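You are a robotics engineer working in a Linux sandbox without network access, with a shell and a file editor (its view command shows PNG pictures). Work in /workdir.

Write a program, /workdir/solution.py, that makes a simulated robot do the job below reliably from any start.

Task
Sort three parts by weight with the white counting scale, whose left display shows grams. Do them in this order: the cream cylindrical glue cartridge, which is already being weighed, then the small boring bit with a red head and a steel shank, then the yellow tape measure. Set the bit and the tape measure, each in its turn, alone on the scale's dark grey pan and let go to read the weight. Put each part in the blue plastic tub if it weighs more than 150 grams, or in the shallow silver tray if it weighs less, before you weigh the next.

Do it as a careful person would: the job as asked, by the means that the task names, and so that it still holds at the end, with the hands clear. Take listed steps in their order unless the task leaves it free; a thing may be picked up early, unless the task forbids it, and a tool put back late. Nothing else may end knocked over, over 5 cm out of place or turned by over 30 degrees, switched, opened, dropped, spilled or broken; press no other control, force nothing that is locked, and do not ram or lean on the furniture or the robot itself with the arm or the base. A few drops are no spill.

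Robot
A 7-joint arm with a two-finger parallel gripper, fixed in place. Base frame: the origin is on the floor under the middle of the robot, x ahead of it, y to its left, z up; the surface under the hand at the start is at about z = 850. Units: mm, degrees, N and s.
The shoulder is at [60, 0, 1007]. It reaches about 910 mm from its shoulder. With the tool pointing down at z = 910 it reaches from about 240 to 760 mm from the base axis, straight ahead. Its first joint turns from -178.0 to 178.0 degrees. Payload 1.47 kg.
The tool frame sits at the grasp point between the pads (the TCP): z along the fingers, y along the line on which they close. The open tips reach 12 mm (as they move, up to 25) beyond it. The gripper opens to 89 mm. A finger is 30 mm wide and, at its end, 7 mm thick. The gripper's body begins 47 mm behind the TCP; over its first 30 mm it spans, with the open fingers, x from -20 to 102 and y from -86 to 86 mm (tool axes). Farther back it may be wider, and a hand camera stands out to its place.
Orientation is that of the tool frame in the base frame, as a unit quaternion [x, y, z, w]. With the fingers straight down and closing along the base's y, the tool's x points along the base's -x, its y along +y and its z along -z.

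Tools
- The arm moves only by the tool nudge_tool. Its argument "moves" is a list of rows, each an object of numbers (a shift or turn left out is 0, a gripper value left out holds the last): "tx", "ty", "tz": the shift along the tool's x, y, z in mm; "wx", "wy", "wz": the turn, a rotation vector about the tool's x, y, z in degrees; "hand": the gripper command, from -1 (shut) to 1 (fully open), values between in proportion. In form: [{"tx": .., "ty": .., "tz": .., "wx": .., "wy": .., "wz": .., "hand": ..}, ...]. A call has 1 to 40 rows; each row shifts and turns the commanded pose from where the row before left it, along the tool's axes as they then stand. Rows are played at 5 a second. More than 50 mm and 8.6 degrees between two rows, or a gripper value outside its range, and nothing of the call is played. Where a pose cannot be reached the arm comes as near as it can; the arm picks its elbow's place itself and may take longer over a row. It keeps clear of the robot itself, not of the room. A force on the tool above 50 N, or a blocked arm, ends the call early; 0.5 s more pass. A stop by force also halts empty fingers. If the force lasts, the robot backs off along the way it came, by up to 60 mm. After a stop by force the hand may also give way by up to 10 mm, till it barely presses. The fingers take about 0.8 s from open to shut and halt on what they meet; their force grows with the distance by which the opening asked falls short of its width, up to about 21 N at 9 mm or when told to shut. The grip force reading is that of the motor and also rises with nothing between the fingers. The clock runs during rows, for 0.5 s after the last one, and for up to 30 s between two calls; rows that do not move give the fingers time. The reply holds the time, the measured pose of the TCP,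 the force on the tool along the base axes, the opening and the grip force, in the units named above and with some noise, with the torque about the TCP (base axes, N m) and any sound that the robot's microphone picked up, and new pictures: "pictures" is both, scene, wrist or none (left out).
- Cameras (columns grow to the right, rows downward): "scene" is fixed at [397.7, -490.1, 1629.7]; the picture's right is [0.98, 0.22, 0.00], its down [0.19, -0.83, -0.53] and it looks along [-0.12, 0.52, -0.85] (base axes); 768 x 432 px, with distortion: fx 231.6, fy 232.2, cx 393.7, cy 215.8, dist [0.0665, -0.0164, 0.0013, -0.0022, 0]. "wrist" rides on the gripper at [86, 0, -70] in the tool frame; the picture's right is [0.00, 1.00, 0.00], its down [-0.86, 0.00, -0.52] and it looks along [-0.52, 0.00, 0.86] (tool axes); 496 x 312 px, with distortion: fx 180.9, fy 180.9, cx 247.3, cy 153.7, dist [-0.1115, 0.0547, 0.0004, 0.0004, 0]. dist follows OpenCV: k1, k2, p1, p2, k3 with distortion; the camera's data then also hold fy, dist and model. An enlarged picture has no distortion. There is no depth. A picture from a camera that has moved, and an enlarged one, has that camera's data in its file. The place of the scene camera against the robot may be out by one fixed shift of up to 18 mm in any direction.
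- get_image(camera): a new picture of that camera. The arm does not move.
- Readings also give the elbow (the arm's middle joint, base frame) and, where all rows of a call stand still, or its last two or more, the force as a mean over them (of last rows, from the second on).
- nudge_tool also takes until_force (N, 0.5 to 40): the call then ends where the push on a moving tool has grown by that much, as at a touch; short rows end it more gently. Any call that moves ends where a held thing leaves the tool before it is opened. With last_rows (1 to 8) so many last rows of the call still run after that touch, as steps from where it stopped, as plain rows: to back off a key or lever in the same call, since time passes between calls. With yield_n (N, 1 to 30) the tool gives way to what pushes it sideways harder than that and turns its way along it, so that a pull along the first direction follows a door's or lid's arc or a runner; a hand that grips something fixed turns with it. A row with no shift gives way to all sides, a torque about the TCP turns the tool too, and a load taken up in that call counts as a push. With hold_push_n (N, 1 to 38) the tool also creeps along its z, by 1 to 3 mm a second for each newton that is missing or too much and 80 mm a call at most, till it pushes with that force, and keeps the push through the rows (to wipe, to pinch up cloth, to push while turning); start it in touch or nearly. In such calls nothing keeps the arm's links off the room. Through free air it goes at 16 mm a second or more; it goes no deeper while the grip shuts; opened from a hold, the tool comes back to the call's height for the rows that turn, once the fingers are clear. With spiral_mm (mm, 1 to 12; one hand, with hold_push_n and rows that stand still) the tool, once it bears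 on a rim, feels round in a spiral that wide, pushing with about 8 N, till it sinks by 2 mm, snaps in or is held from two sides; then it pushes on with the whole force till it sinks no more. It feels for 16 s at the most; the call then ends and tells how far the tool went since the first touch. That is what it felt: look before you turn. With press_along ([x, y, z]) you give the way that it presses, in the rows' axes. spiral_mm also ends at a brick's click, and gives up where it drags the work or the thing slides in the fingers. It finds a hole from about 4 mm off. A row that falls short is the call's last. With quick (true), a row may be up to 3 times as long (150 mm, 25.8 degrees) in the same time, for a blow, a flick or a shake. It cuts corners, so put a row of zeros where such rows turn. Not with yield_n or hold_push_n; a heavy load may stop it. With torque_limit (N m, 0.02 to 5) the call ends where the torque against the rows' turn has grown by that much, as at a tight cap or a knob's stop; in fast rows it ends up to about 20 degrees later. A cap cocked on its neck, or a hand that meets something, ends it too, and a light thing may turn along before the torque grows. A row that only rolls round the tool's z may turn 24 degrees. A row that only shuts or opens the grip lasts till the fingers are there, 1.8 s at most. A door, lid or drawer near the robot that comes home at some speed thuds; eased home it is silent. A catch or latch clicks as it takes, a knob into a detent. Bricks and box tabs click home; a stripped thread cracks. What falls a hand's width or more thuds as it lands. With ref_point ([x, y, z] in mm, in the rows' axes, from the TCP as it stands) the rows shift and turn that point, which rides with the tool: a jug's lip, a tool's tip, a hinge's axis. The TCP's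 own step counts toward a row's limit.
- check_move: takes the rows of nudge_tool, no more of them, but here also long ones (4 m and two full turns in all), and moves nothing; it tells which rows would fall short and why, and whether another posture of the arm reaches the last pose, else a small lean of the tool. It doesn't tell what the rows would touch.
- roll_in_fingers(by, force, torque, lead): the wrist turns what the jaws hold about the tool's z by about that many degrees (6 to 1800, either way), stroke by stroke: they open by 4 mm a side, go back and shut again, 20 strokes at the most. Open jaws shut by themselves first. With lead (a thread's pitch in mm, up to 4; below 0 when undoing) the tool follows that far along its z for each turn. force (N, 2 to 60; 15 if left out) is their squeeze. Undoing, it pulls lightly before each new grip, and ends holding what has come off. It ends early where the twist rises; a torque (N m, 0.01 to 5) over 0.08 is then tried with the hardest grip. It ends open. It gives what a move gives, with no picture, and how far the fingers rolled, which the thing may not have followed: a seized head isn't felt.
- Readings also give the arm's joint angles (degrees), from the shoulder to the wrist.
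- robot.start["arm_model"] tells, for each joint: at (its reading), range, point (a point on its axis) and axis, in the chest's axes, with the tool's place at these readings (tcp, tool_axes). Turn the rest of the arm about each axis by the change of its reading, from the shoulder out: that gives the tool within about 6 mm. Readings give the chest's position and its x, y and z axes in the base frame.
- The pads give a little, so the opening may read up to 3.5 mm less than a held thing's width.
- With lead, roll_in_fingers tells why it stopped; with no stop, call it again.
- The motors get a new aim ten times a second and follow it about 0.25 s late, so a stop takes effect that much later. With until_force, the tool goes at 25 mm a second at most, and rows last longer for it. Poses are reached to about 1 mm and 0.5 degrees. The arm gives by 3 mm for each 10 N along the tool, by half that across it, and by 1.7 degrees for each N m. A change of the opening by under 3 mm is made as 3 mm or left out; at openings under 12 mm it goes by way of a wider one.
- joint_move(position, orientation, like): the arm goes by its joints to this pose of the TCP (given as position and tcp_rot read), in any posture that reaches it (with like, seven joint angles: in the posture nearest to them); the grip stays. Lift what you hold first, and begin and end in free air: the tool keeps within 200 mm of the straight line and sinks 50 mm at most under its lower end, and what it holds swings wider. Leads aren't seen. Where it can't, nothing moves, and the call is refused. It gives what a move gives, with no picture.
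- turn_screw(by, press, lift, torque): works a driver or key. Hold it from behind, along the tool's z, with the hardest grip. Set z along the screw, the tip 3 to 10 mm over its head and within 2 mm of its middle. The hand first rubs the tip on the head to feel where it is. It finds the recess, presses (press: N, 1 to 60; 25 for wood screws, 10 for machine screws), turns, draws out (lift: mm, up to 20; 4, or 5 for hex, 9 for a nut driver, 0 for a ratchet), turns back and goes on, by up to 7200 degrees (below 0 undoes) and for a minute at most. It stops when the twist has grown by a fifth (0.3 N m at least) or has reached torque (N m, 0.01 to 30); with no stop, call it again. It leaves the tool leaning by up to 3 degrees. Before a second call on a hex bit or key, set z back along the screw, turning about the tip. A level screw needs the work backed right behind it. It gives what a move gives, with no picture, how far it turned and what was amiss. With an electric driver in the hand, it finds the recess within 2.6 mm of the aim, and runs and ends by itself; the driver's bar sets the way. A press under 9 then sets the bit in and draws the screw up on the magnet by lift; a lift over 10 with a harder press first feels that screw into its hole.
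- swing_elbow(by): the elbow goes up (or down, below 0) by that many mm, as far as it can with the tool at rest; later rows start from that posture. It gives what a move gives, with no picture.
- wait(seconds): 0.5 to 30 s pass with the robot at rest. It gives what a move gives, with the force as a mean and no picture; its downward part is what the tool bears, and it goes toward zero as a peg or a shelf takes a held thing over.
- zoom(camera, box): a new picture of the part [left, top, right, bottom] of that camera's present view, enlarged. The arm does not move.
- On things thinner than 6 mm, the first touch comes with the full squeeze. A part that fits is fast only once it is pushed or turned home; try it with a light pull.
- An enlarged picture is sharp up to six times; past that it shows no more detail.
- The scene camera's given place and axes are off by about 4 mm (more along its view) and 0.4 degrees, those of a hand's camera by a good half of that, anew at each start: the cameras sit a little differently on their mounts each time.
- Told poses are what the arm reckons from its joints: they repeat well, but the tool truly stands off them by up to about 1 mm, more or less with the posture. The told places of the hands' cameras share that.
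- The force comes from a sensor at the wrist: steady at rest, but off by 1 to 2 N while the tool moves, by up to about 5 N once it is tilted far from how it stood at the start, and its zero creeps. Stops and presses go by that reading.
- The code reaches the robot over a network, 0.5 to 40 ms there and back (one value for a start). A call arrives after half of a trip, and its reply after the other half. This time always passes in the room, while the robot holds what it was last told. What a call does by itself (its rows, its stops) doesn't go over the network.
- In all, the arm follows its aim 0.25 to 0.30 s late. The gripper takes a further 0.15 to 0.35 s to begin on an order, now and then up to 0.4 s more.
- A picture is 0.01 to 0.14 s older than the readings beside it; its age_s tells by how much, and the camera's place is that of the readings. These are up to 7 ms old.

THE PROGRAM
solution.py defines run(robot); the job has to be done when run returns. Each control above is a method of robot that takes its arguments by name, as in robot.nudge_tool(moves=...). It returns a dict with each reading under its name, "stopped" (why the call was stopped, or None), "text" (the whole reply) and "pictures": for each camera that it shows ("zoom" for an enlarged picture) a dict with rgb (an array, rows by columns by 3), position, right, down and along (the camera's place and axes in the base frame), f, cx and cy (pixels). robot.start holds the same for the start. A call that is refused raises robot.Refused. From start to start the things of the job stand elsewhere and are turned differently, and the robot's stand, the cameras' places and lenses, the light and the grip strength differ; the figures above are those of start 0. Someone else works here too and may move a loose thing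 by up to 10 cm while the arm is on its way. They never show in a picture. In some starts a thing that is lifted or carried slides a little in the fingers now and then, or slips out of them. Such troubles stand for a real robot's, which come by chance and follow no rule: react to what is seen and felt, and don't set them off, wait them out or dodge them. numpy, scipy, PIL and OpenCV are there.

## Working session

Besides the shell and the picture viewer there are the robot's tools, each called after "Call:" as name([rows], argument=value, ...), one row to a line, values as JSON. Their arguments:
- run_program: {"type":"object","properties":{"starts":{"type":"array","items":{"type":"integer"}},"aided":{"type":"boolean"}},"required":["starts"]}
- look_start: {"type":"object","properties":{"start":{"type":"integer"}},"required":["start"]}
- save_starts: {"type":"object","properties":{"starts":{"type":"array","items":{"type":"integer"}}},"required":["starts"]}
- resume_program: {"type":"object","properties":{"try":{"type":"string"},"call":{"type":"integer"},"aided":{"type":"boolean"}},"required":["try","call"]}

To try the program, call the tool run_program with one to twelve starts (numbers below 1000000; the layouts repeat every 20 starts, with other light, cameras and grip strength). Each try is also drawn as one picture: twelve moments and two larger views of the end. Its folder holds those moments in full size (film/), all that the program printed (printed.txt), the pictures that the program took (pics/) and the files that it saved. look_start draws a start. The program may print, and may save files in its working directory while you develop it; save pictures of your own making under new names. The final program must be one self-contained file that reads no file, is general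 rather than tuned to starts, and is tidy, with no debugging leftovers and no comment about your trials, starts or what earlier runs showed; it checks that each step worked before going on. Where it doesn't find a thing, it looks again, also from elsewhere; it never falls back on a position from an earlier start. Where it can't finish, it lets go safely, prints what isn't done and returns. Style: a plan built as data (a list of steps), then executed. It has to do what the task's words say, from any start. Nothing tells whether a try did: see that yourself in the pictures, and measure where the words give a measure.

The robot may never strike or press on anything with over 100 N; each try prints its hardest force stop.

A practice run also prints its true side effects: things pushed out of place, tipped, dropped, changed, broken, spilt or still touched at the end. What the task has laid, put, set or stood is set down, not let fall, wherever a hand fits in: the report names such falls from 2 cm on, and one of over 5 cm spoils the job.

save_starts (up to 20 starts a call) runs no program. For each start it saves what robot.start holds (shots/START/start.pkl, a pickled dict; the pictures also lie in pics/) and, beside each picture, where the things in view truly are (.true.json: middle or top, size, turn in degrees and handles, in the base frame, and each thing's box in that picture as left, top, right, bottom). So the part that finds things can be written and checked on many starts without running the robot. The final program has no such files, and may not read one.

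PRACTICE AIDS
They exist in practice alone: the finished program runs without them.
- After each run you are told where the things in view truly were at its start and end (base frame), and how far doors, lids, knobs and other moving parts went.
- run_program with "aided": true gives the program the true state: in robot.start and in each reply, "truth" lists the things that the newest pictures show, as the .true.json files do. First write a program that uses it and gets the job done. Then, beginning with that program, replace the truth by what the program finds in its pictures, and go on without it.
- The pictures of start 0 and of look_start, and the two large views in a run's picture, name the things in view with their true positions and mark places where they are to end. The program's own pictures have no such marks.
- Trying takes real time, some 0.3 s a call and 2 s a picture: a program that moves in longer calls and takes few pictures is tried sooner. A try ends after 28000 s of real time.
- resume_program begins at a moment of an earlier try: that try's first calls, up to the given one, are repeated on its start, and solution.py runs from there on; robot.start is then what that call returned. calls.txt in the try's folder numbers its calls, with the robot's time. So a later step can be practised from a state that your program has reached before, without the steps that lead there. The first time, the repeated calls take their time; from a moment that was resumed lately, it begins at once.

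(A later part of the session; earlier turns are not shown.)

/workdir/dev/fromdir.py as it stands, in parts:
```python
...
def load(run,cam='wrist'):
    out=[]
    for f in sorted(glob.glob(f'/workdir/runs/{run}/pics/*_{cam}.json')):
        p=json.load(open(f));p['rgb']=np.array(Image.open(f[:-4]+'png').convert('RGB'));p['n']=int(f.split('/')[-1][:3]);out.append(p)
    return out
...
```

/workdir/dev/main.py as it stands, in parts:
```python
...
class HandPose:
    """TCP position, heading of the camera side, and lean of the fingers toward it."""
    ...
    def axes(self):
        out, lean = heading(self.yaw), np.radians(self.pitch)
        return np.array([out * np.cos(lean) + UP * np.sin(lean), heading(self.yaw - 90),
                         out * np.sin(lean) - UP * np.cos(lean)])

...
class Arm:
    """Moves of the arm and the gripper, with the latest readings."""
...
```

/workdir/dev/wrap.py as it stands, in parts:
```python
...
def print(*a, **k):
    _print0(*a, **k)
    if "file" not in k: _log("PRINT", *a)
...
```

View /workdir/runs/030_start1107/film.png

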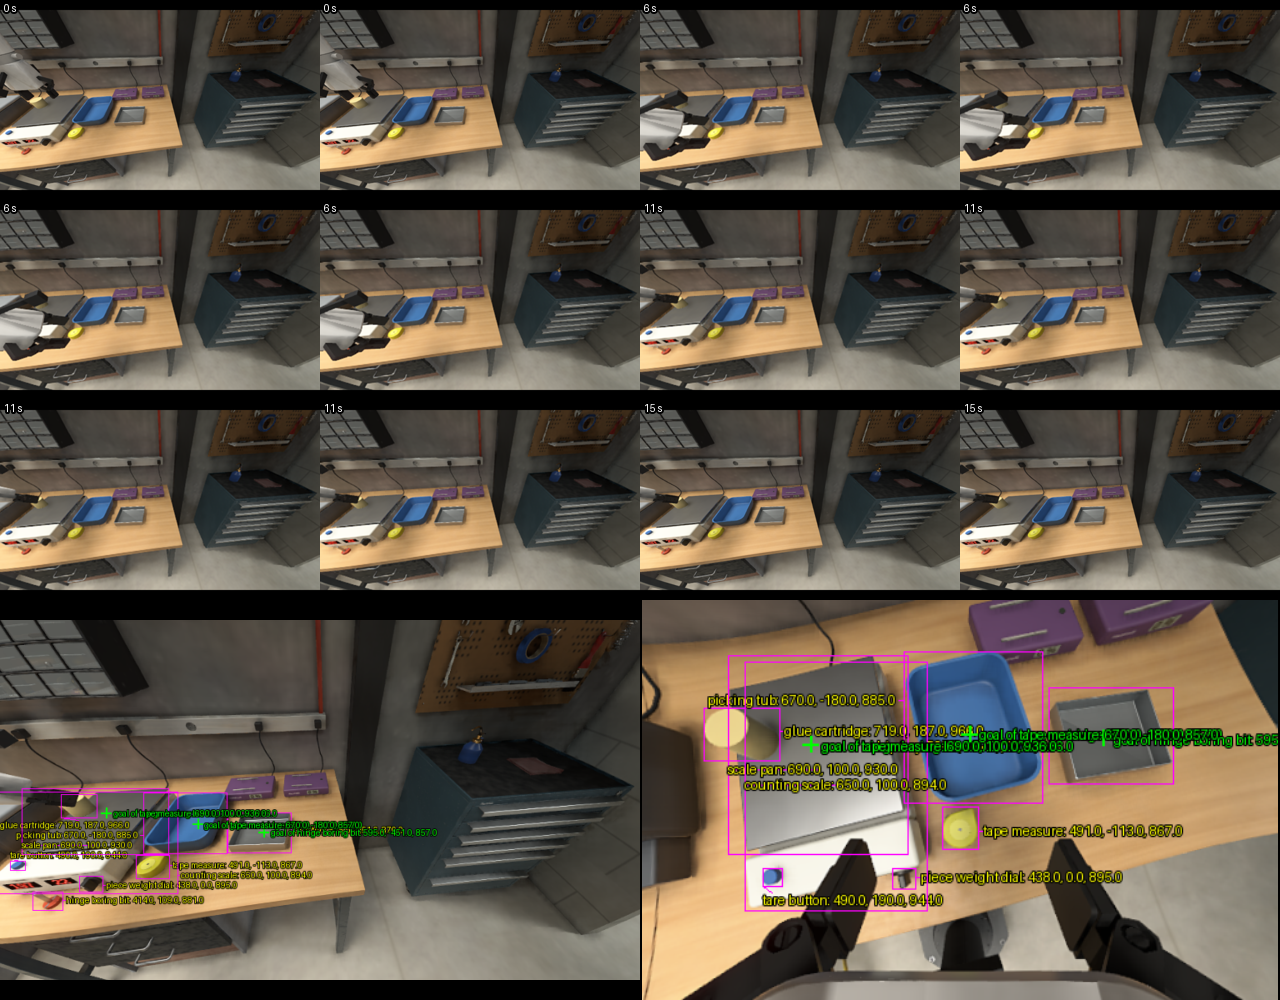

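```bash
cd /workdir; cat dev/wrap.py; python - <<'E'
import pickle
r=pickle.load(open('runs/030_start1107/rec.pkl','rb'))
print(type(r), len(r))
for x in r:
    try:
        print(x[0], x[1] if len(str(x[1]))<900 else str(x[1])[:900]); print('   ', x[2]['text'][:900].replace('\n',' | '))
    except Exception as e: print('?', type(x), e)
E
```

```text
# ---- dev wrapper
import pickle as _pk, time as _tm, traceback as _tb
_run0 = run
_LOG = open("log.txt", "w"); _REC = []
def _log(*a):
    print(*a, file=_LOG, flush=True)
def _f(v):
    return np.array2string(np.asarray(v, float), precision=1, suppress_small=True, max_line_width=200)
class _Robot:
    def __init__(s, r):
        s._r = r; s.start = r.start; s.Refused = r.Refused; s.n = 0; s._keep("start", {}, r.start)
    def _keep(s, name, kw, rep):
        _REC.append(dict(n=s.n, name=name, kw=kw, rep=rep))
    def __getattr__(s, name):
        fn = getattr(s._r, name)
        def call(**kw):
            s.n += 1
            try: rep = fn(**kw)
            except Exception as e:
                _log(f"   #{s.n} {name} RAISED {e}"); raise
            s._keep(name, kw, rep)
            if "position" in rep and name not in ("get_image", "zoom"):
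                _log(f"   #{s.n} {name} rows={len(kw.get('moves', []))} uf={kw.get('until_force')} t={rep.get('time')} p={_f(rep['position'])} w={rep.get('grip_width')} F={_f(rep.get('mean force', rep.get('wrist_force')))} j={np.round(rep.get('joint angles', [0])).astype(int).tolist()} {rep.get('stopped') or ''} {rep.get('sound') or ''}")
            else: _log(f"   #{s.n} {name}")
            return rep
        return call
def _trace(cls, name, show=lambda self, a, r: ""):
    f0 = getattr(cls, name)
    def f(self, *a, **k):
        _log(f"> {name} " + " ".join(str(x) for x in a if isinstance(x, (str, int))))
        r = f0(self, *a, **k)
        m = show(self, a, r)
        if m: _log(f"< {name} {m}")
        return r
    setattr(cls, name, f)
def _sight(n, p):
    return f"{n[:4]} s{STANCES[n].index(p.stance)} {_f(p.pose)} m{p.match:.2f}" if p else f"{n[:4]} None"
for _n in ("weigh", "sort", "confirm", "finish", "recover", "locate", "search", "inspect", "place", "refind", "lower", "look_round", "put_back", "approach", "pick", "straighten"):
    _trace(Job, _n)
_fp0 = Bench.find_part
def _fp(self, name, views):
    r = _fp0(self, name, views)
    if _REC[-1]["n"] > 11: _log(f"< seen v{len(views)} {_sight(name, r)}")
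    return r
Bench.find_part = _fp
_trace(Job, "read_scale", lambda s, a, r: str(r))
_trace(Job, "still_there", lambda s, a, r: str(r))
_trace(Job, "survey", lambda s, a, r: f"mount {_f(s.mount)} " + " ".join(f"{n} {_f(p)}" for n, p in s.bench.stations.items()) + " ".join(_sight(n, p) for n, p in s.bench.parts.items()))
_trace(Job, "best_grip", lambda s, a, r: f"c{r.cost:.1f} h{r.hold.height}/{r.hold.width}{'s' if r.hold.shift else ''}{'n' if r.hold.spare < 28 else ''} p{r.pose.pitch} tw{r.pose.twist:.0f} yaw{r.pose.yaw:.0f} hover{r.hover.position[2]:.0f}")
_bl0 = Job.best_landing
def _bl(self, *a):
    r = _bl0(self, *a)
    if self.load and r: _log(f"< placement c{r.cost:.1f} p{r.pose.pitch} tw{r.pose.twist:.0f} {_f(r.pose.position)} hover{r.hover.position[2]:.0f}")
    return r
Job.best_landing = _bl
_print0 = print
def print(*a, **k):
    _print0(*a, **k)
    if "file" not in k: _log("PRINT", *a)
def run(robot):
    r = _Robot(robot); t = _tm.process_time()
    try: _run0(r)
    except BaseException:
        _log(_tb.format_exc()); raise
    finally:
        _log("cpu", round(_tm.process_time() - t, 1)); _pk.dump(_REC, open("rec.pkl", "wb"))
<class 'list'> 12
? <class 'dict'> 0
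? <class 'dict'> 0
? <class 'dict'> 0
? <class 'dict'> 0
? <class 'dict'> 0
? <class 'dict'> 0
? <class 'dict'> 0
? <class 'dict'> 0
? <class 'dict'> 0
? <class 'dict'> 0
? <class 'dict'> 0
? <class 'dict'> 0
```

```bash
cd /workdir; for r in runs/030_start*; do echo $r; grep -m9 '#' $r/log.txt | grep -v get_image | sed 's/.*p=/p=/; s/w=.*j=/j=/'; done
```

```text
runs/030_start1003
p=[ 328.4 -323.2 1189.8] j=[-49, -39, -1, 131, -2, 48, 2]  
p=[ 327.4 -323.9 1189.8] j=[-48, -39, -2, 131, -2, 48, 1]  
p=[ 440.5 -178.6 1190.1] j=[-34, -39, 6, 132, 7, 47, -5]  
p=[ 479.3   -1.7 1191.2] j=[-17, -40, 11, 131, 14, 49, -11]  
p=[ 440.   178.2 1190.5] j=[0, -41, 17, 131, 21, 50, -16]  
runs/030_start1036
p=[ 312.6 -336.  1189.6] j=[-52, -39, -1, 132, -1, 47, 1]  
p=[ 313.7 -334.6 1190.5] j=[-52, -39, -1, 131, -1, 47, 1]  
p=[ 434.6 -191.1 1189.5] j=[-35, -39, 6, 131, 6, 48, -5]  
p=[ 479.8   -7.5 1190.9] j=[-16, -40, 10, 131, 12, 48, -9]  
p=[ 441.4  176.5 1190.2] j=[0, -41, 17, 130, 21, 51, -16]  
runs/030_start1038
p=[ 345.7 -307.8 1189.8] j=[-46, -39, -1, 132, -1, 47, 1]  
p=[ 347.3 -306.5 1189.7] j=[-46, -38, -1, 131, -1, 48, 1]  
p=[ 449.4 -154.4 1191.1] j=[-29, -39, 5, 131, 7, 48, -5]  
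p=[ 478.3   28.9 1190.1] j=[-14, -40, 12, 131, 15, 49, -12]  
p=[ 426.3  206.2 1190.3] j=[1, -42, 19, 130, 23, 51, -18]  
runs/030_start1071
p=[ 386.1 -265.7 1190.3] j=[-38, -39, -1, 131, -1, 47, 1]  
p=[ 384.7 -264.9 1190. ] j=[-38, -39, -1, 132, -1, 48, 1]  
p=[ 465.8 -107.6 1189.6] j=[-22, -39, 5, 131, 6, 48, -5]  
p=[ 473.9   70.  1190.5] j=[-8, -40, 12, 131, 15, 49, -11]  
p=[ 407.8  234.  1190.5] j=[7, -42, 18, 131, 23, 51, -17]  
runs/030_start1075
p=[ 315.9 -333.1 1189.5] j=[-51, -39, -1, 132, -1, 47, 1]  
p=[ 317.  -332.5 1190.5] j=[-51, -38, -1, 131, -1, 48, 1]  
p=[ 436.4 -184.1 1189.8] j=[-35, -39, 6, 131, 8, 48, -6]  
p=[ 480.     3.7 1189.7] j=[-15, -40, 11, 131, 12, 48, -9]  
p=[ 434.8  189.4 1190.5] j=[1, -41, 17, 130, 22, 51, -16]  
runs/030_start1104
p=[ 312.8 -335.6 1189.8] j=[-52, -39, -1, 131, -1, 47, 1]  
p=[ 312.8 -335.7 1189.7] j=[-52, -39, -1, 131, -1, 47, 1]  
p=[ 426.8 -203.6 1190.3] j=[-36, -39, 5, 131, 6, 48, -5]  
p=[ 478.3  -35.7 1189.6] j=[-18, -39, 9, 131, 11, 48, -8]  
p=[ 456.3  137.2 1190.2] j=[-3, -40, 15, 131, 18, 50, -14]  
runs/030_start1107
p=[ 274.6 -361.  1189.6] j=[-58, -39, -1, 131, -1, 48, 1]  
p=[ 274.4 -361.3 1190.1] j=[-58, -39, -1, 131, -1, 47, 1]  
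p=[ 388.4 -262.8 1190.2] j=[-45, -39, 4, 131, 5, 48, -3]  
p=[ 459.  -128.3 1190.3] j=[-43, -41, 17, 131, 21, 50, -16]  
p=[ 462.1 -106.  1190.5] j=[-51, -44, 23, 130, 31, 54, -23]  
p=[ 462.2 -106.  1190.2] j=[-51, -44, 23, 130, 31, 54, -23]  
runs/030_start1112
p=[ 285.7 -354.4 1189.9] j=[-56, -39, -1, 132, -1, 47, 1]  
p=[ 285.8 -354.1 1189.8] j=[-56, -39, -1, 132, -1, 47, 1]  
p=[ 427.5 -203.8 1190.8] j=[-38, -39, 6, 131, 7, 48, -5]  
p=[ 479.1   -5.8 1190.6] j=[-14, -40, 9, 131, 12, 48, -9]  
p=[ 432.1  194.9 1189.3] j=[3, -41, 17, 130, 21, 50, -15]  
runs/030_start1113
p=[ 479.   -29.1 1189.9] j=[-4, -39, 0, 132, 0, 47, 0]  
p=[ 478.9  -29.1 1189.9] j=[-4, -39, 0, 131, 0, 47, 0]  
p=[ 455.5  138.5 1190.7] j=[11, -39, 6, 131, 8, 48, -6]  
p=[ 369.5  283.9 1189.5] j=[25, -40, 12, 131, 15, 49, -11]  
p=[ 232.8  383.6 1190.3] j=[40, -41, 18, 130, 22, 50, -17]  
runs/030_start431
p=[ 334.7 -317.5 1190.6] j=[-47, -39, -1, 131, -2, 47, 1]  
p=[ 335.3 -317.4 1189.4] j=[-47, -39, -1, 131, -2, 48, 1]  
p=[ 448.7 -158.3 1190.5] j=[-31, -39, 6, 132, 8, 48, -6]  
p=[ 478.7   33.6 1191.4] j=[-15, -40, 13, 131, 17, 49, -12]  
p=[ 418.1  219.8 1189.2] j=[3, -42, 19, 130, 24, 51, -18]  
```

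```bash
cd /workdir; python - <<'E'
import pickle
r=pickle.load(open('runs/030_start1107/rec.pkl','rb'))
for x in r:
    print(x['n'], x['name']); 
    if x['name'] in('start','nudge_tool','joint_move'):
        print('   ', x['rep'].get('text','')[:1200].replace('\n',' | '))
        print('   keys', [k for k in x['rep']])
print(r[0]['rep']['arm_model'])
print(r[0]['rep']['pictures']['scene']['position'])
for x in r[8]['kw']['moves']: print({k:round(v,1) for k,v in x.items()})
E
```

```text
0 start
    time: 0.0 | position: [479.9, -156.0, 1187.5] | tcp_rot: [-0.002, 1.0, 0.0, 0.0] | wrist_force: [0.0, 0.0, 0.0] | ft_torque: [0.0, 0.0, 0.0] | grip_width: 88.8 | finger_force: 0.1 | joint angles: [-19.9, -1.1, -0.5, 81.5, 0.0, 99.5, 159.4] | elbow: [104.0, -16.1, 1300.8] | chest position: [0.1, 0.0, 1006.9] | chest axes: [[1.0, 0.0004, 0.0], [-0.0004, 1.0, 0.0], [0.0, 0.0, 1.0]]
   keys ['stopped', 'text', 'time', 'position', 'tcp_rot', 'wrist_force', 'ft_torque', 'grip_width', 'finger_force', 'joint angles', 'elbow', 'chest position', 'chest axes', 'pictures', 'arm_model']
1 joint_move
    time: 4.1 | position: [274.6, -361.0, 1189.6] | tcp_rot: [0.817, -0.465, 0.298, 0.166] | wrist_force: [-0.2, 0.2, -0.1] | ft_torque: [-0.02, -0.04, 0.03] | grip_width: 88.8 | finger_force: 0.1 | joint angles: [-57.8, -38.7, -1.1, 131.4, -0.9, 47.5, 0.7] | elbow: [-17.0, 119.9, 1268.2] | chest position: [0.1, 0.0, 1006.9] | chest axes: [[1.0, 0.0, 0.0], [0.0, 1.0, 0.0], [0.0, 0.0, 1.0]]
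   keys ['stopped', 'text', 'time', 'position', 'tcp_rot', 'wrist_force', 'ft_torque', 'grip_width', 'finger_force', 'joint angles', 'elbow', 'chest position', 'chest axes', 'pictures']
2 nudge_tool
    time: 5.7 | position: [274.4, -361.3, 1190.1] | tcp_rot: [0.818, -0.463, 0.296, 0.172] | wrist_force: [-0.1, 0.0, 0.0] | mean force: [-0.01, -0.04, 0.03] | ft_torque: [0.0, -0.03, 0.02] | grip_width: 88.8 | finger_force: 0.1 | joint angles: [-58.0, -38.8, -0.8, 131.4, -1.4, 47.4, 0.8] | elbow: [-16.0, 121.0, 1267.8] | joints allow a turn about the tool's z of: [220.0, -220.0] | chest position: [0.1, 0.0, 1006.9] | chest axes: [[1.0, 0.0, 0.0], [0.0, 1.0, 0.0], [0.0, 0.0, 1.0]]
   keys ['stopped', 'text', 'time', 'position', 'tcp_rot', 'wrist_force', 'mean force', 'ft_torque', 'grip_width', 'finger_force', 'joint angles', 'elbow', "joints allow a turn about the tool's z of", 'chest position', 'chest axes', 'pictures']
3 get_image
4 nudge_tool
    time: 7.9 | position: [388.4, -262.8, 1190.2] | tcp_rot: [0.886, -0.314, 0.322, 0.114] | wrist_force: [-0.3, -0.2, 0.1] | mean force: [-0.17, -0.04, -0.04] | ft_torque: [0.04, -0.03, 0.02] | grip_width: 88.8 | finger_force: 0.0 | joint angles: [-44.6, -38.7, 4.2, 131.1, 4.8, 47.7, -3.3] | elbow: [-39.1, 103.0, 1268.0] | joints allow a turn about the tool's z of: [220.0, -220.0] | chest position: [0.1, 0.0, 1006.9] | chest axes: [[1.0, 0.0, 0.0], [0.0, 1.0, 0.0], [0.0, 0.0, 1.0]]
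   keys ['stopped', 'text', 'time', 'position', 'tcp_rot', 'wrist_force', 'mean force', 'ft_torque', 'grip_width', 'finger_force', 'joint angles', 'elbow', "joints allow a turn about the tool's z of", 'chest position', 'chest axes', 'pictures']
5 get_image
6 nudge_tool
    time: 10.2 | position: [459.0, -128.3, 1190.3] | tcp_rot: [0.928, -0.146, 0.338, 0.056] | wrist_force: [-0.2, -0.1, 0.1] | mean force: [-0.2, 0.08, -0.02] | ft_torque: [0.05, -0.01, -0.01] | grip_width: 88.8 | finger_force: 0.0 | joint angles: [-43.0, -41.3, 17.1, 130.8, 21.1, 50.1, -16.0] | elbow: [-43.0, 118.1, 1259.9] | joints allow a turn about the tool's z of: [70.0, 0.0] | chest position: [0.1, 0.0, 1006.9] | chest axes: [[1.0, 0.0, 0.0], [0.0, 1.0, 0.0], [0.0, 0.0, 1.0]]
   keys ['stopped', 'text', 'time', 'position', 'tcp_rot', 'wrist_force', 'mean force', 'ft_torque', 'grip_width', 'finger_force', 'joint angles', 'elbow', "joints allow a turn about the tool's z of", 'chest position', 'chest axes', 'pictures']
7 get_image
8 nudge_tool
    time: 11.5 | position: [462.1, -106.0, 1190.5] | tcp_rot: [0.932, -0.12, 0.339, 0.042] | wrist_force: [-0.3, 0.0, -0.1] | ft_torque: [0.03, -0.01, -0.03] | grip_width: 88.8 | finger_force: 0.0 | joint angles: [-50.8, -44.4, 23.2, 130.2, 31.0, 54.2, -23.4] | elbow: [-31.9, 145.1, 1250.0] | out of reach, approached as far as the arm can: row 2 (row 2: the arm would meet the robot's body; short by 15.0 mm and 2.0 degrees) | joints allow a turn about the tool's z of: [30.0, -10.0] | chest position: [0.1, 0.0, 1006.9] | chest axes: [[1.0, 0.0, 0.0], [0.0, 1.0, 0.0], [0.0, 0.0, 1.0]]
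   keys ['stopped', 'text', 'time', 'position', 'tcp_rot', 'wrist_force', 'ft_torque', 'grip_width', 'finger_force', 'joint angles', 'elbow', 'out of reach, approached as far as the arm can', "joints allow a turn about the tool's z of", 'chest position', 'chest axes', 'pictures']
9 nudge_tool
    time: 12.2 | position: [462.2, -106.0, 1190.2] | tcp_rot: [0.932, -0.119, 0.34, 0.041] | wrist_force: [-0.2, 0.0, 0.0] | mean force: [-0.26, -0.05, 0.01] | ft_torque: [0.03, 0.0, -0.03] | grip_width: 88.8 | finger_force: 0.0 | joint angles: [-50.8, -44.3, 23.1, 130.2, 30.9, 54.2, -23.4] | elbow: [-31.9, 145.1, 1250.0] | joints allow a turn about the tool's z of: [30.0, -10.0] | chest position: [0.1, 0.0, 1006.9] | chest axes: [[1.0, 0.0, 0.0], [0.0, 1.0, 0.0], [0.0, 0.0, 1.0]]
   keys ['stopped', 'text', 'time', 'position', 'tcp_rot', 'wrist_force', 'mean force', 'ft_torque', 'grip_width', 'finger_force', 'joint angles', 'elbow', "joints allow a turn about the tool's z of", 'chest position', 'chest axes', 'pictures']
10 nudge_tool
    time: 13.0 | position: [462.2, -106.0, 1190.3] | tcp_rot: [0.932, -0.119, 0.34, 0.041] | wrist_force: [-0.3, -0.1, 0.0] | mean force: [-0.27, -0.05, 0.01] | ft_torque: [0.04, -0.01, -0.02] | grip_width: 88.8 | finger_force: 0.0 | joint angles: [-50.8, -44.3, 23.1, 130.2, 30.9, 54.2, -23.4] | elbow: [-31.9, 145.1, 1250.0] | joints allow a turn about the tool's z of: [30.0, -10.0] | chest position: [0.1, 0.0, 1006.9] | chest axes: [[1.0, 0.0, 0.0], [0.0, 1.0, 0.0], [0.0, 0.0, 1.0]]
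   keys ['stopped', 'text', 'time', 'position', 'tcp_rot', 'wrist_force', 'mean force', 'ft_torque', 'grip_width', 'finger_force', 'joint angles', 'elbow', "joints allow a turn about the tool's z of", 'chest position', 'chest axes', 'pictures']
11 wait
{'at': [-19.89, -1.07, -0.54, 81.5, 0.04, 99.55, 159.44], 'range': [[-175.0, 175.0], [-116.0, 118.0], [-175.0, 175.0], [-3.0, 181.0], [-175.0, 175.0], [-95.0, 178.0], [-175.0, 175.0]], 'point': [[60.0, 0.0, 0.0], [60.0, 0.0, 0.0], [54.9, 1.9, 292.9], [104.1, -16.5, 293.9], [408.5, -129.9, 427.3], [408.5, -129.9, 427.3], [479.7, -156.3, 330.3]], 'axis': [[0.0, 0.0, 1.0], [0.3402, 0.9404, 0.0], [-0.0175, 0.0063, 0.9998], [0.3491, 0.9371, 0.0002], [0.9241, -0.3442, 0.1662], [0.349, 0.9371, 0.0008], [0.0006, 0.0006, -1.0]], 'slides': [False, False, False, False, False, False, False], 'tcp': [479.8, -156.2, 180.5], 'tool_axes': [[-1.0, -0.0024, -0.0006], [-0.0024, 1.0, 0.0006], [0.0006, 0.0006, -1.0]]}
[  64.5 -651.6 1473.4]
{'tx': -1.7, 'ty': -12.3, 'tz': -1.4, 'wx': 1.3, 'wy': -0.0, 'wz': -1.1}
{'tx': -2.8, 'ty': -24.8, 'tz': -2.3, 'wx': 2.2, 'wy': -0.0, 'wz': -2.7}
{'tx': -2.5, 'ty': -37.4, 'tz': -2.0, 'wx': 3.3, 'wy': -0.0, 'wz': -4.0}
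{'tx': 0.1, 'ty': -37.5, 'tz': 0.2, 'wx': 3.3, 'wy': -0.0, 'wz': -4.0}
{'tx': 1.8, 'ty': -24.9, 'tz': 1.6, 'wx': 2.2, 'wy': -0.0, 'wz': -2.7}
{'tx': 1.5, 'ty': -12.4, 'tz': 1.3, 'wx': 1.1, 'wy': -0.0, 'wz': -1.3}
{'tx': 0.0}
{'tx': 0.0}
```

```bash
cd /workdir; python - <<'E'
import pickle,glob,numpy as np
rows=[]
for f in glob.glob('shots/*/start.pkl'):
    s=pickle.load(open(f,'rb'))
    n=int(f.split('/')[1])
    rows.append((n%20,n,np.round(s['pictures']['scene']['position']), np.round(s['position']), np.round(s['elbow'])))
for r in sorted(rows,key=lambda r:r[:2]):
    if r[0] in (7,0,13) : print(r)
P=np.array([r[2] for r in rows]); print(P.min(0),P.max(0))
d=np.linalg.norm(P-[60,0,1007],axis=1)
for i in np.argsort(d)[:15]: print(rows[i][:3], round(d[i]))
E
```

```text
(0, 0, array([ 398., -490., 1630.]), array([ 316.,  231., 1250.]), array([  43.,  -17., 1304.]))
(0, 1000, array([ 398., -494., 1628.]), array([ 316., -232., 1230.]), array([  25.,   15., 1302.]))
(0, 1020, array([ 225., -491., 1630.]), array([ 382.,   85., 1256.]), array([  83., -100., 1286.]))
(0, 1040, array([ 407., -496., 1629.]), array([ 357.,  -15., 1172.]), array([  55.,  200., 1227.]))
(0, 1060, array([  62., -644., 1633.]), array([ 370., -127., 1270.]), array([  49.,   25., 1303.]))
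(0, 1080, array([ 407., -493., 1630.]), array([ 368.,  158., 1240.]), array([  75.,  -69., 1296.]))
(0, 1100, array([  57., -491., 1630.]), array([ 374.,  115., 1216.]), array([  47.,  -83., 1293.]))
(7, 7, array([  55., -635., 1474.]), array([ 292.,  131., 1270.]), array([  38.,  -97., 1288.]))
(7, 1007, array([  65., -646., 1474.]), array([ 318.,  -40., 1188.]), array([  74.,  211., 1216.]))
(7, 1027, array([  65., -648., 1474.]), array([ 360.,  -96., 1177.]), array([  91.,  171., 1249.]))
(7, 1047, array([ 410., -641., 1473.]), array([ 354., -222., 1208.]), array([  40.,   12., 1304.]))
(7, 1067, array([ 398., -637., 1472.]), array([ 370., -128., 1244.]), array([  36.,   35., 1302.]))
(7, 1087, array([  58., -488., 1474.]), array([ 311.,  267., 1200.]), array([  38.,  -21., 1303.]))
(7, 1107, array([  64., -652., 1473.]), array([ 480., -156., 1188.]), array([ 104.,  -16., 1301.]))
(13, 13, array([  58.,  499., 1628.]), array([ 374.,  114., 1241.]), array([  86., -105., 1284.]))
(13, 1013, array([  57.,  496., 1628.]), array([ 378.,  103., 1225.]), array([  86., -122., 1277.]))
(13, 1033, array([  54.,  642., 1469.]), array([ 146.,  363., 1219.]), array([  56.,  -14., 1304.]))
(13, 1053, array([  55.,  643., 1469.]), array([ 204.,  334., 1213.]), array([  49.,  -24., 1303.]))
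(13, 1073, array([  60.,  501., 1630.]), array([ 319.,   29., 1278.]), array([ 115., -171., 1244.]))
(13, 1093, array([ 410., -485., 1479.]), array([ 212.,  372., 1192.]), array([  59.,    2., 1305.]))
(13, 1113, array([  57.,  646., 1629.]), array([ 244.,  207., 1269.]), array([  10.,  -52., 1296.]))
[  46. -652. 1469.] [ 410.  647. 1636.]
(12, 1112, array([  54.,  484., 1475.])) 673
(17, 17, array([  51.,  485., 1474.])) 673
(2, 1002, array([  55.,  484., 1476.])) 674
(10, 1050, array([  50.,  484., 1476.])) 674
(8, 8, array([  53., -488., 1472.])) 674
(11, 11, array([  54., -489., 1471.])) 674
(12, 1072, array([  57.,  487., 1474.])) 675
(16, 1076, array([  57.,  486., 1476.])) 675
(7, 1087, array([  58., -488., 1474.])) 675
(9, 1069, array([  62., -488., 1477.])) 678
(12, 1092, array([  63.,  490., 1475.])) 678
(5, 1005, array([  62., -491., 1474.])) 678
(4, 1004, array([  62., -492., 1473.])) 678
(12, 1032, array([  64.,  492., 1475.])) 679
(2, 1082, array([  64., -493., 1475.])) 680
```

```bash
cd /workdir; python - <<'E'
import pickle,glob,numpy as np,re
fs=sorted(glob.glob('runs/*/rec.pkl'))
print(len(fs))
for f in fs:
    try: r=pickle.load(open(f,'rb'))
    except Exception as e: print(f,'bad'); continue
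    hits=[(x['n'],x['rep'].get('out of reach, approached as far as the arm can')) for x in r if 'out of reach, approached as far as the arm can' in x['rep']]
    el=np.array([x['rep']['elbow'] for x in r if 'elbow' in x['rep']])
    cam=np.round(r[0]['rep']['pictures']['scene']['position']) if 'pictures' in r[0]['rep'] and 'scene' in r[0]['rep']['pictures'] else None
    if hits: print(f.split('/')[1], cam, 'min elbow x', el[:,0].min(), [(n,str(h)[:90]) for n,h in hits][:4])
E
```

```text
79
011_start6 [  57. -637. 1474.] min elbow x -34.1 [(12, "row 17 (row 17: the arm would meet the robot's body; short by 8.0 mm and 4.0 degrees)"), (17, "row 1 (row 1: the arm would meet the robot's body; short by 3.0 mm and 2.0 degrees)"), (22, "row 1 (row 1: the arm would meet the robot's body; short by 3.0 mm and 2.0 degrees)"), (27, "row 1 (row 1: the arm would meet the robot's body; short by 3.0 mm and 2.0 degrees)")]
012_start44 [ 215.  633. 1478.] min elbow x -98.1 [(12, 'row 1'), (20, 'row 1'), (86, 'row 1'), (108, 'row 1')]
012_start45 [  60. -490. 1473.] min elbow x -190.8 [(12, 'row 1'), (20, 'row 1'), (81, 'row 1'), (90, 'row 1')]
012_start46 [  60. -490. 1473.] min elbow x -108.1 [(12, 'row 1')]
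012_start47 [  61. -642. 1473.] min elbow x -108.0 [(12, 'row 1'), (18, 'row 1'), (64, 'row 1'), (108, 'row 1')]
012_start49 [  50.  633. 1476.] min elbow x -109.0 [(12, 'row 1'), (18, 'row 1'), (42, 'row 1'), (64, 'row 1')]
012_start51 [ 405. -495. 1468.] min elbow x -148.0 [(12, 'row 1'), (18, 'row 1'), (92, 'row 1'), (118, 'row 1')]
012_start52 [  51.  636. 1633.] min elbow x -101.9 [(12, 'row 1'), (20, 'row 1'), (69, 'row 1'), (93, 'row 1')]
012_start54 [ 405. -638. 1472.] min elbow x -120.1 [(12, 'row 1'), (36, 'row 1'), (103, 'row 1'), (125, 'row 1')]
012_start55 [  64.  496. 1474.] min elbow x -106.0 [(12, 'row 1'), (82, 'row 1'), (127, 'row 1')]
012_start56 [ 406.  640. 1631.] min elbow x -103.8 [(12, 'row 1'), (35, 'row 1'), (128, 'row 1')]
012_start57 [  49. -637. 1632.] min elbow x -110.8 [(12, 'row 1'), (18, 'row 1'), (38, 'row 1'), (64, 'row 1')]
012_start58 [ 224. -487. 1473.] min elbow x -105.1 [(12, 'row 1'), (15, 'row 1'), (21, 'row 1'), (64, 'row 1')]
013_start59 [ 404. -640. 1630.] min elbow x -106.0 [(12, 'row 1'), (300, 'row 1'), (309, 'row 1'), (342, 'row 1')]
013_start60 [ 214. -643. 1629.] min elbow x -154.1 [(12, 'row 1'), (20, 'row 1'), (23, 'row 1'), (26, 'row 1')]
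013_start61 [ 235. -499. 1634.] min elbow x -105.9 [(12, 'row 1'), (22, 'row 1')]
013_start62 [  67. -648. 1637.] min elbow x -109.0 [(12, 'row 1'), (22, 'row 1')]
013_start63 [ 230. -490. 1472.] min elbow x -107.1 [(12, 'row 1'), (81, 'row 1'), (91, 'row 1')]
013_start64 [ 227. -492. 1470.] min elbow x -141.0 [(12, 'row 1'), (22, 'row 1'), (85, 'row 1'), (91, 'row 1')]
014_start59 [ 404. -640. 1630.] min elbow x -105.1 [(12, 'row 1'), (79, 'row 1'), (112, 'row 1'), (115, 'row 1')]
014_start60 [ 214. -643. 1629.] min elbow x -123.9 [(12, 'row 1'), (17, 'row 1'), (23, 'row 1'), (26, 'row 1')]
014_start61 [ 235. -499. 1634.] min elbow x -106.9 [(12, 'row 1'), (22, 'row 1'), (31, 'row 1')]
014_start62 [  67. -648. 1637.] min elbow x -134.9 [(12, 'row 1'), (22, 'row 1'), (114, 'row 1'), (154, 'row 1')]
014_start64 [ 227. -492. 1470.] min elbow x -107.0 [(12, 'row 1'), (22, 'row 1'), (67, 'row 1'), (96, 'row 1')]
015_start65 [ 402. -492. 1468.] min elbow x -192.1 [(12, 'row 1'), (17, 'row 1'), (20, 'row 1'), (88, 'row 1')]
015_start71 [  65. -645. 1475.] min elbow x -159.1 [(12, 'row 1'), (22, 'row 1'), (85, 'row 1'), (91, 'row 1')]
015_start78 [ 405. -638. 1472.] min elbow x -105.1 [(12, 'row 1'), (110, 'row 1'), (148, 'row 1'), (176, 'row 1')]
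016_start65 [ 402. -492. 1468.] min elbow x -189.9 [(12, 'row 1'), (17, 'row 1'), (20, 'row 1'), (92, 'row 1')]
016_start71 [  65. -645. 1475.] min elbow x -162.0 [(12, 'row 1'), (22, 'row 1'), (88, 'row 1'), (133, 'row 1')]
016_start78 [ 405. -638. 1472.] min elbow x -105.2 [(12, 'row 1'), (102, 'row 1')]
017_start80 [ 393. -493. 1629.] min elbow x -122.1 [(12, 'row 1'), (17, 'row 1'), (23, 'row 1'), (26, 'row 1')]
017_start81 [ 402. -493. 1628.] min elbow x -105.9 [(12, 'row 1'), (22, 'row 1'), (67, 'row 1'), (91, 'row 1')]
017_start82 [  65.  641. 1477.] min elbow x -105.1 [(12, 'row 1'), (22, 'row 1'), (109, 'row 1')]
017_start83 [  64. -641. 1476.] min elbow x -108.0 [(12, 'row 1'), (146, 'row 1')]
017_start84 [  60.  492. 1632.] min elbow x -106.0 [(12, 'row 1'), (22, 'row 1'), (67, 'row 1'), (113, 'row 1')]
017_start85 [ 403. -638. 1631.] min elbow x -192.0 [(12, 'row 1'), (19, 'row 1'), (66, 'row 1'), (72, 'row 1')]
017_start86 [ 221. -637. 1472.] min elbow x -109.0 [(12, 'row 1'), (111, 'row 1')]
017_start87 [  53. -636. 1473.] min elbow x -109.9 [(12, 'row 1'), (22, 'row 1'), (70, 'row 1'), (105, 'row 1')]
017_start88 [ 226. -488. 1472.] min elbow x -105.1 [(12, 'row 1'), (123, 'row 1'), (149, 'row 1')]
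017_start89 [ 407. -491. 1470.] min elbow x -110.0 [(12, 'row 1'), (45, 'row 1'), (67, 'row 1')]
018_start45 [  60. -490. 1473.] min elbow x -189.2 [(12, 'row 1'), (20, 'row 1'), (73, 'row 1'), (79, 'row 1')]
018_start85 [ 403. -638. 1631.] min elbow x -190.0 [(12, 'row 1'), (20, 'row 1'), (60, 'row 1'), (63, 'row 1')]
019_start105 [ 229. -492. 1471.] min elbow x -198.1 [(12, 'row 1'), (22, 'row 1'), (102, 'row 1'), (112, 'row 1')]
019_start90 [  57. -639. 1632.] min elbow x -106.1 [(12, 'row 1')]
019_start91 [ 400. -638. 1471.] min elbow x -151.0 [(12, 'row 1'), (22, 'row 1'), (82, 'row 1'), (110, 'row 1')]
019_start92 [ 404.  491. 1629.] min elbow x -107.0 [(12, 'row 1'), (22, 'row 1'), (35, 'row 1'), (38, 'row 1')]
019_start93 [ 390. -640. 1633.] min elbow x -94.8 [(12, 'row 1'), (39, 'row 1'), (46, 'row 1'), (68, 'row 1')]
019_start94 [  62. -643. 1633.] min elbow x -107.1 [(12, 'row 1'), (118, 'row 1')]
019_start95 [  61. -642. 1472.] min elbow x -107.9 [(12, 'row 1'), (82, 'row 1'), (127, 'row 1')]
019_start96 [ 406.  488. 1472.] min elbow x -123.0 [(12, 'row 1'), (36, 'row 1'), (95, 'row 1')]
019_start97 [  50.  635. 1633.] min elbow x -104.1 [(12, 'row 1'), (22, 'row 1'), (42, 'row 1'), (66, 'row 1')]
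019_start98 [  47. -639. 1631.] min elbow x -121.0 [(12, 'row 1'), (64, 'row 1'), (88, 'row 1')]
019_start99 [  58. -637. 1475.] min elbow x -109.1 [(12, 'row 1'), (69, 'row 1'), (78, 'row 1'), (81, 'row 1')]
020_start45 [  60. -490. 1473.] min elbow x -191.0 [(12, 'row 1'), (22, 'row 1'), (82, 'row 1'), (91, 'row 1')]
030_start1003 [  65.  647. 1635.] min elbow x -106.9 [(12, 'row 1'), (108, 'row 1')]
030_start1036 [ 402.  486. 1473.] min elbow x -105.0 [(12, 'row 1'), (23, 'row 1'), (26, 'row 1'), (43, 'row 1')]
030_start1038 [ 399. -490. 1630.] min elbow x -108.9 [(12, 'row 1'), (22, 'row 1'), (69, 'row 1')]
030_start1071 [ 396. -638. 1472.] min elbow x -161.1 [(12, 'row 1'), (22, 'row 1'), (99, 'row 1'), (106, 'row 1')]
030_start1075 [ 232. -645. 1632.] min elbow x -106.2 [(12, 'row 1'), (132, 'row 1')]
030_start1104 [ 220.  637. 1632.] min elbow x -102.9 [(12, 'row 1'), (22, 'row 1'), (86, 'row 1'), (114, 'row 1')]
030_start1107 [  64. -652. 1473.] min elbow x -43.0 [(8, "row 2 (row 2: the arm would meet the robot's body; short by 15.0 mm and 2.0 degrees)")]
030_start1112 [  54.  484. 1475.] min elbow x -104.0 [(12, 'row 1'), (19, 'row 1'), (84, 'row 1'), (118, 'row 1')]
030_start1113 [  57.  646. 1629.] min elbow x -88.9 [(12, 'row 1'), (24, 'row 1'), (40, 'row 1'), (47, 'row 1')]
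030_start431 [  53. -636. 1473.] min elbow x -146.1 [(12, 'row 1'), (22, 'row 1'), (68, 'row 1'), (73, 'row 1')]
```

```bash
cd /workdir; cat > dev/probe_stand.py <<'E'


def run(robot):
    from PIL import Image
    arm = Arm(robot)
    ims = []
    for side in (-1, 1):
        # hand high beside the robot, camera looking back toward the base axis
        for pos, yaw, pitch in (((380, side * 330, 1330), side * 40 + 180 - side * 10, 60),):
            goal = HandPose(np.array(pos, float), yaw, pitch)
            for p in (60, 50, 40, 30, 20):
                goal = replace(goal, pitch=p)
                try:
                    arm.reading = robot.joint_move(position=goal.position.tolist(), orientation=Rotation.from_matrix(goal.axes.T).as_quat().tolist())
                    print("at", pos, p, arm.reading["joint angles"])
                    ims.append(robot.get_image(camera="wrist")["pictures"]["wrist"]["rgb"])
                    break
                except robot.Refused as e:
                    print("refused", p, str(e)[:150])
    if ims:
        Image.fromarray(np.hstack(ims)).save("stand.png")
E
cat dev/main.py dev/probe_stand.py > solution.py; python - <<'E'
from PIL import Image
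import glob
ims=[Image.open(f'/workdir/runs/030_start1107/pics/{n}').convert('RGB') for n in ('000_scene.png','000_wrist.png','004_wrist.png','006_wrist.png','008_wrist.png')]
W=Image.new('RGB',(1488,432+312))
W.paste(ims[0],(0,0)); W.paste(ims[1],(780,0))
for i,m in enumerate(ims[2:]): W.paste(m,(496*i,432))
W.save('/tmp/s1107.png')
E
```

```text
(no output)
```

View /tmp/s1107.png

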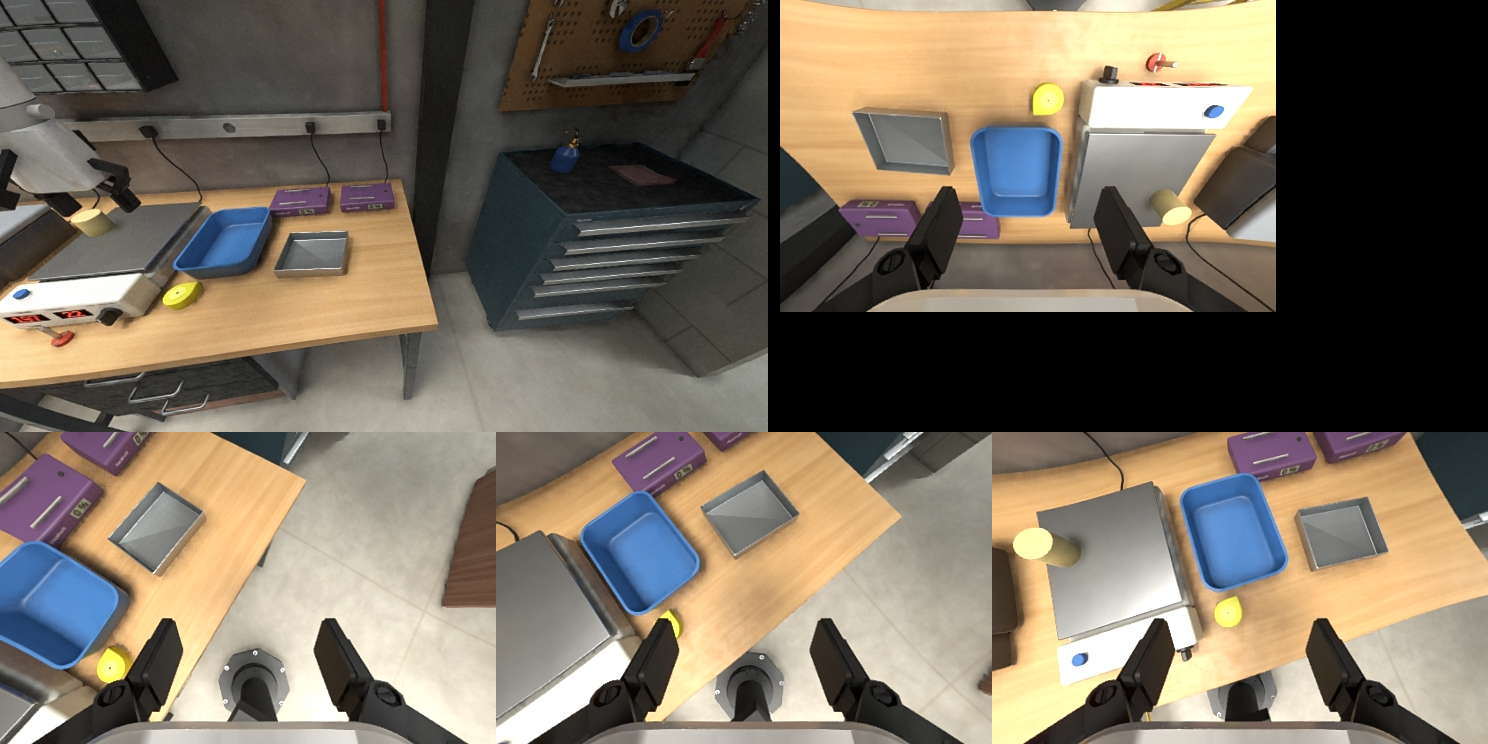

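Call:
run_program(starts=[1107,6,1003], aided=true)

```text
start 1107: the program ran to its end; ended at 0 s after 10 calls; force stops 0; side effects: none; picture: runs/031_start1107/film.png
truly, at the start (base frame, mm): glue cartridge middle [719.0, 187.0, 966.0], turned 71.0 degrees; picking tub middle [670.0, -180.0, 885.0], turned -180.0 degrees; hinge boring bit middle [414.0, 109.0, 881.0], turned -2.0 degrees; scale pan top [690.0, 100.0, 936.0], turned -90.0 degrees; drip tray middle [595.0, -451.0, 870.0], turned 85.0 degrees; tape measure middle [491.0, -113.0, 867.0], turned 0.0 degrees; piece weight dial middle [438.0, 0.0, 895.0], turned to -0.0 degrees (shut -60.0, open 60.0); scale pan middle [690.0, 100.0, 930.0], slid to 0.2 (shut -2.0, open 8.0); tare button middle [490.0, 190.0, 944.0], slid to -0.0 (shut 0.0, open 4.0); counting scale middle [650.0, 100.0, 894.0], turned -90.0 degrees
truly, at the end (base frame, mm): glue cartridge middle [719.0, 187.0, 966.0], turned 71.0 degrees; picking tub middle [670.0, -180.0, 885.0], turned -180.0 degrees; hinge boring bit middle [414.0, 109.0, 881.0], turned -2.0 degrees; scale pan top [690.0, 100.0, 936.0], turned -90.0 degrees; drip tray middle [595.0, -451.0, 870.0], turned 85.0 degrees; tape measure middle [491.0, -113.0, 867.0], turned 0.0 degrees; piece weight dial middle [438.0, 0.0, 895.0], turned to -0.0 degrees (shut -60.0, open 60.0); scale pan middle [690.0, 100.0, 930.0], slid to 0.2 (shut -2.0, open 8.0); tare button middle [490.0, 190.0, 944.0], slid to -0.0 (shut 0.0, open 4.0); counting scale middle [650.0, 100.0, 894.0], turned -90.0 degrees
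truly, parts that move: piece weight dial turns from -60 (shut) to 60 (open) degrees: -0 at the start, -0 to -0 on the way, -0 at the end; scale pan slides from -2 (shut) to 8 (open) mm: 0.2 at the start, 0.2 to 0.2 on the way, 0.2 at the end; tare button slides from 0 (shut) to 4 (open) mm: -0 at the start, -0 to -0 on the way, -0 at the end
refused 60 it found no way there; nothing moved
refused 50 it found no way there; nothing moved
refused 40 it found no way there; nothing moved
refused 30 it found no way there; nothing moved
refused 20 it found no way there; nothing moved
refused 60 it found no way there; nothing moved
refused 50 it found no way there; nothing moved
refused 40 it found no way there; nothing moved
refused 30 it found no way there; nothing moved
refused 20 it found no way there; nothing moved

start 6: the program ran to its end; ended at 0 s after 10 calls; force stops 0; side effects: none; picture: runs/031_start6/film.png
truly, at the start (base frame, mm): glue cartridge middle [741.0, 191.0, 966.0], turned -136.0 degrees; picking tub middle [674.0, -165.0, 885.0], turned 12.0 degrees; hinge boring bit middle [492.0, 523.0, 881.0], turned -44.0 degrees; scale pan top [740.0, 150.0, 936.0], turned -90.0 degrees; drip tray middle [570.0, -503.0, 870.0], turned 171.0 degrees; tape measure middle [464.0, -320.0, 867.0], turned 27.0 degrees; tare button middle [540.0, 240.0, 944.0], slid to -0.0 (shut 0.0, open 4.0); piece weight dial middle [488.0, 50.0, 895.0], turned to -0.0 degrees (shut -60.0, open 60.0)
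truly, at the end (base frame, mm): glue cartridge middle [741.0, 191.0, 966.0], turned -136.0 degrees; picking tub middle [674.0, -165.0, 885.0], turned 12.0 degrees; hinge boring bit middle [492.0, 523.0, 881.0], turned -44.0 degrees; scale pan top [740.0, 150.0, 936.0], turned -90.0 degrees; drip tray middle [570.0, -503.0, 870.0], turned 171.0 degrees; tape measure middle [464.0, -320.0, 867.0], turned 27.0 degrees; tare button middle [540.0, 240.0, 944.0], slid to -0.0 (shut 0.0, open 4.0); piece weight dial middle [488.0, 50.0, 895.0], turned to -0.0 degrees (shut -60.0, open 60.0)
truly, parts that move: tare button slides from 0 (shut) to 4 (open) mm: -0 at the start, -0 to -0 on the way, -0 at the end; piece weight dial turns from -60 (shut) to 60 (open) degrees: -0 at the start, -0 to -0 on the way, -0 at the end
refused 60 it found no way there; nothing moved
refused 50 it found no way there; nothing moved
refused 40 it found no way there; nothing moved
refused 30 it found no way there; nothing moved
refused 20 it found no way there; nothing moved
refused 60 it found no way there; nothing moved
refused 50 it found no way there; nothing moved
refused 40 it found no way there; nothing moved
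refused 30 it found no way there; nothing moved
refused 20 it found no way there; nothing moved

start 1003: the program ran to its end; ended at 0 s after 10 calls; force stops 0; side effects: none; picture: runs/031_start1003/film.png
truly, at the start (base frame, mm): glue cartridge middle [692.0, 232.0, 966.0], turned -167.0 degrees; picking tub middle [720.0, -130.0, 885.0], turned -180.0 degrees; hinge boring bit middle [469.0, 433.0, 881.0], turned -89.0 degrees; scale pan top [740.0, 150.0, 936.0], turned -90.0 degrees; drip tray middle [607.0, -365.0, 870.0], turned -152.0 degrees; tape measure middle [435.0, -50.0, 867.0], turned 85.0 degrees; piece weight dial middle [488.0, 50.0, 895.0], turned to -0.0 degrees (shut -60.0, open 60.0)
truly, at the end (base frame, mm): glue cartridge middle [692.0, 232.0, 966.0], turned -167.0 degrees; picking tub middle [720.0, -130.0, 885.0], turned -180.0 degrees; hinge boring bit middle [469.0, 433.0, 881.0], turned -89.0 degrees; scale pan top [740.0, 150.0, 936.0], turned -90.0 degrees; drip tray middle [607.0, -365.0, 870.0], turned -152.0 degrees; tape measure middle [435.0, -50.0, 867.0], turned 85.0 degrees; piece weight dial middle [488.0, 50.0, 895.0], turned to -0.0 degrees (shut -60.0, open 60.0)
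truly, parts that move: piece weight dial turns from -60 (shut) to 60 (open) degrees: -0 at the start, -0 to -0 on the way, -0 at the end
refused 60 it found no way there; nothing moved
refused 50 it found no way there; nothing moved
refused 40 it found no way there; nothing moved
refused 30 it found no way there; nothing moved
refused 20 it found no way there; nothing moved
refused 60 it found no way there; nothing moved
refused 50 it found no way there; nothing moved
refused 40 it found no way there; nothing moved
refused 30 it found no way there; nothing moved
refused 20 it found no way there; nothing moved
```

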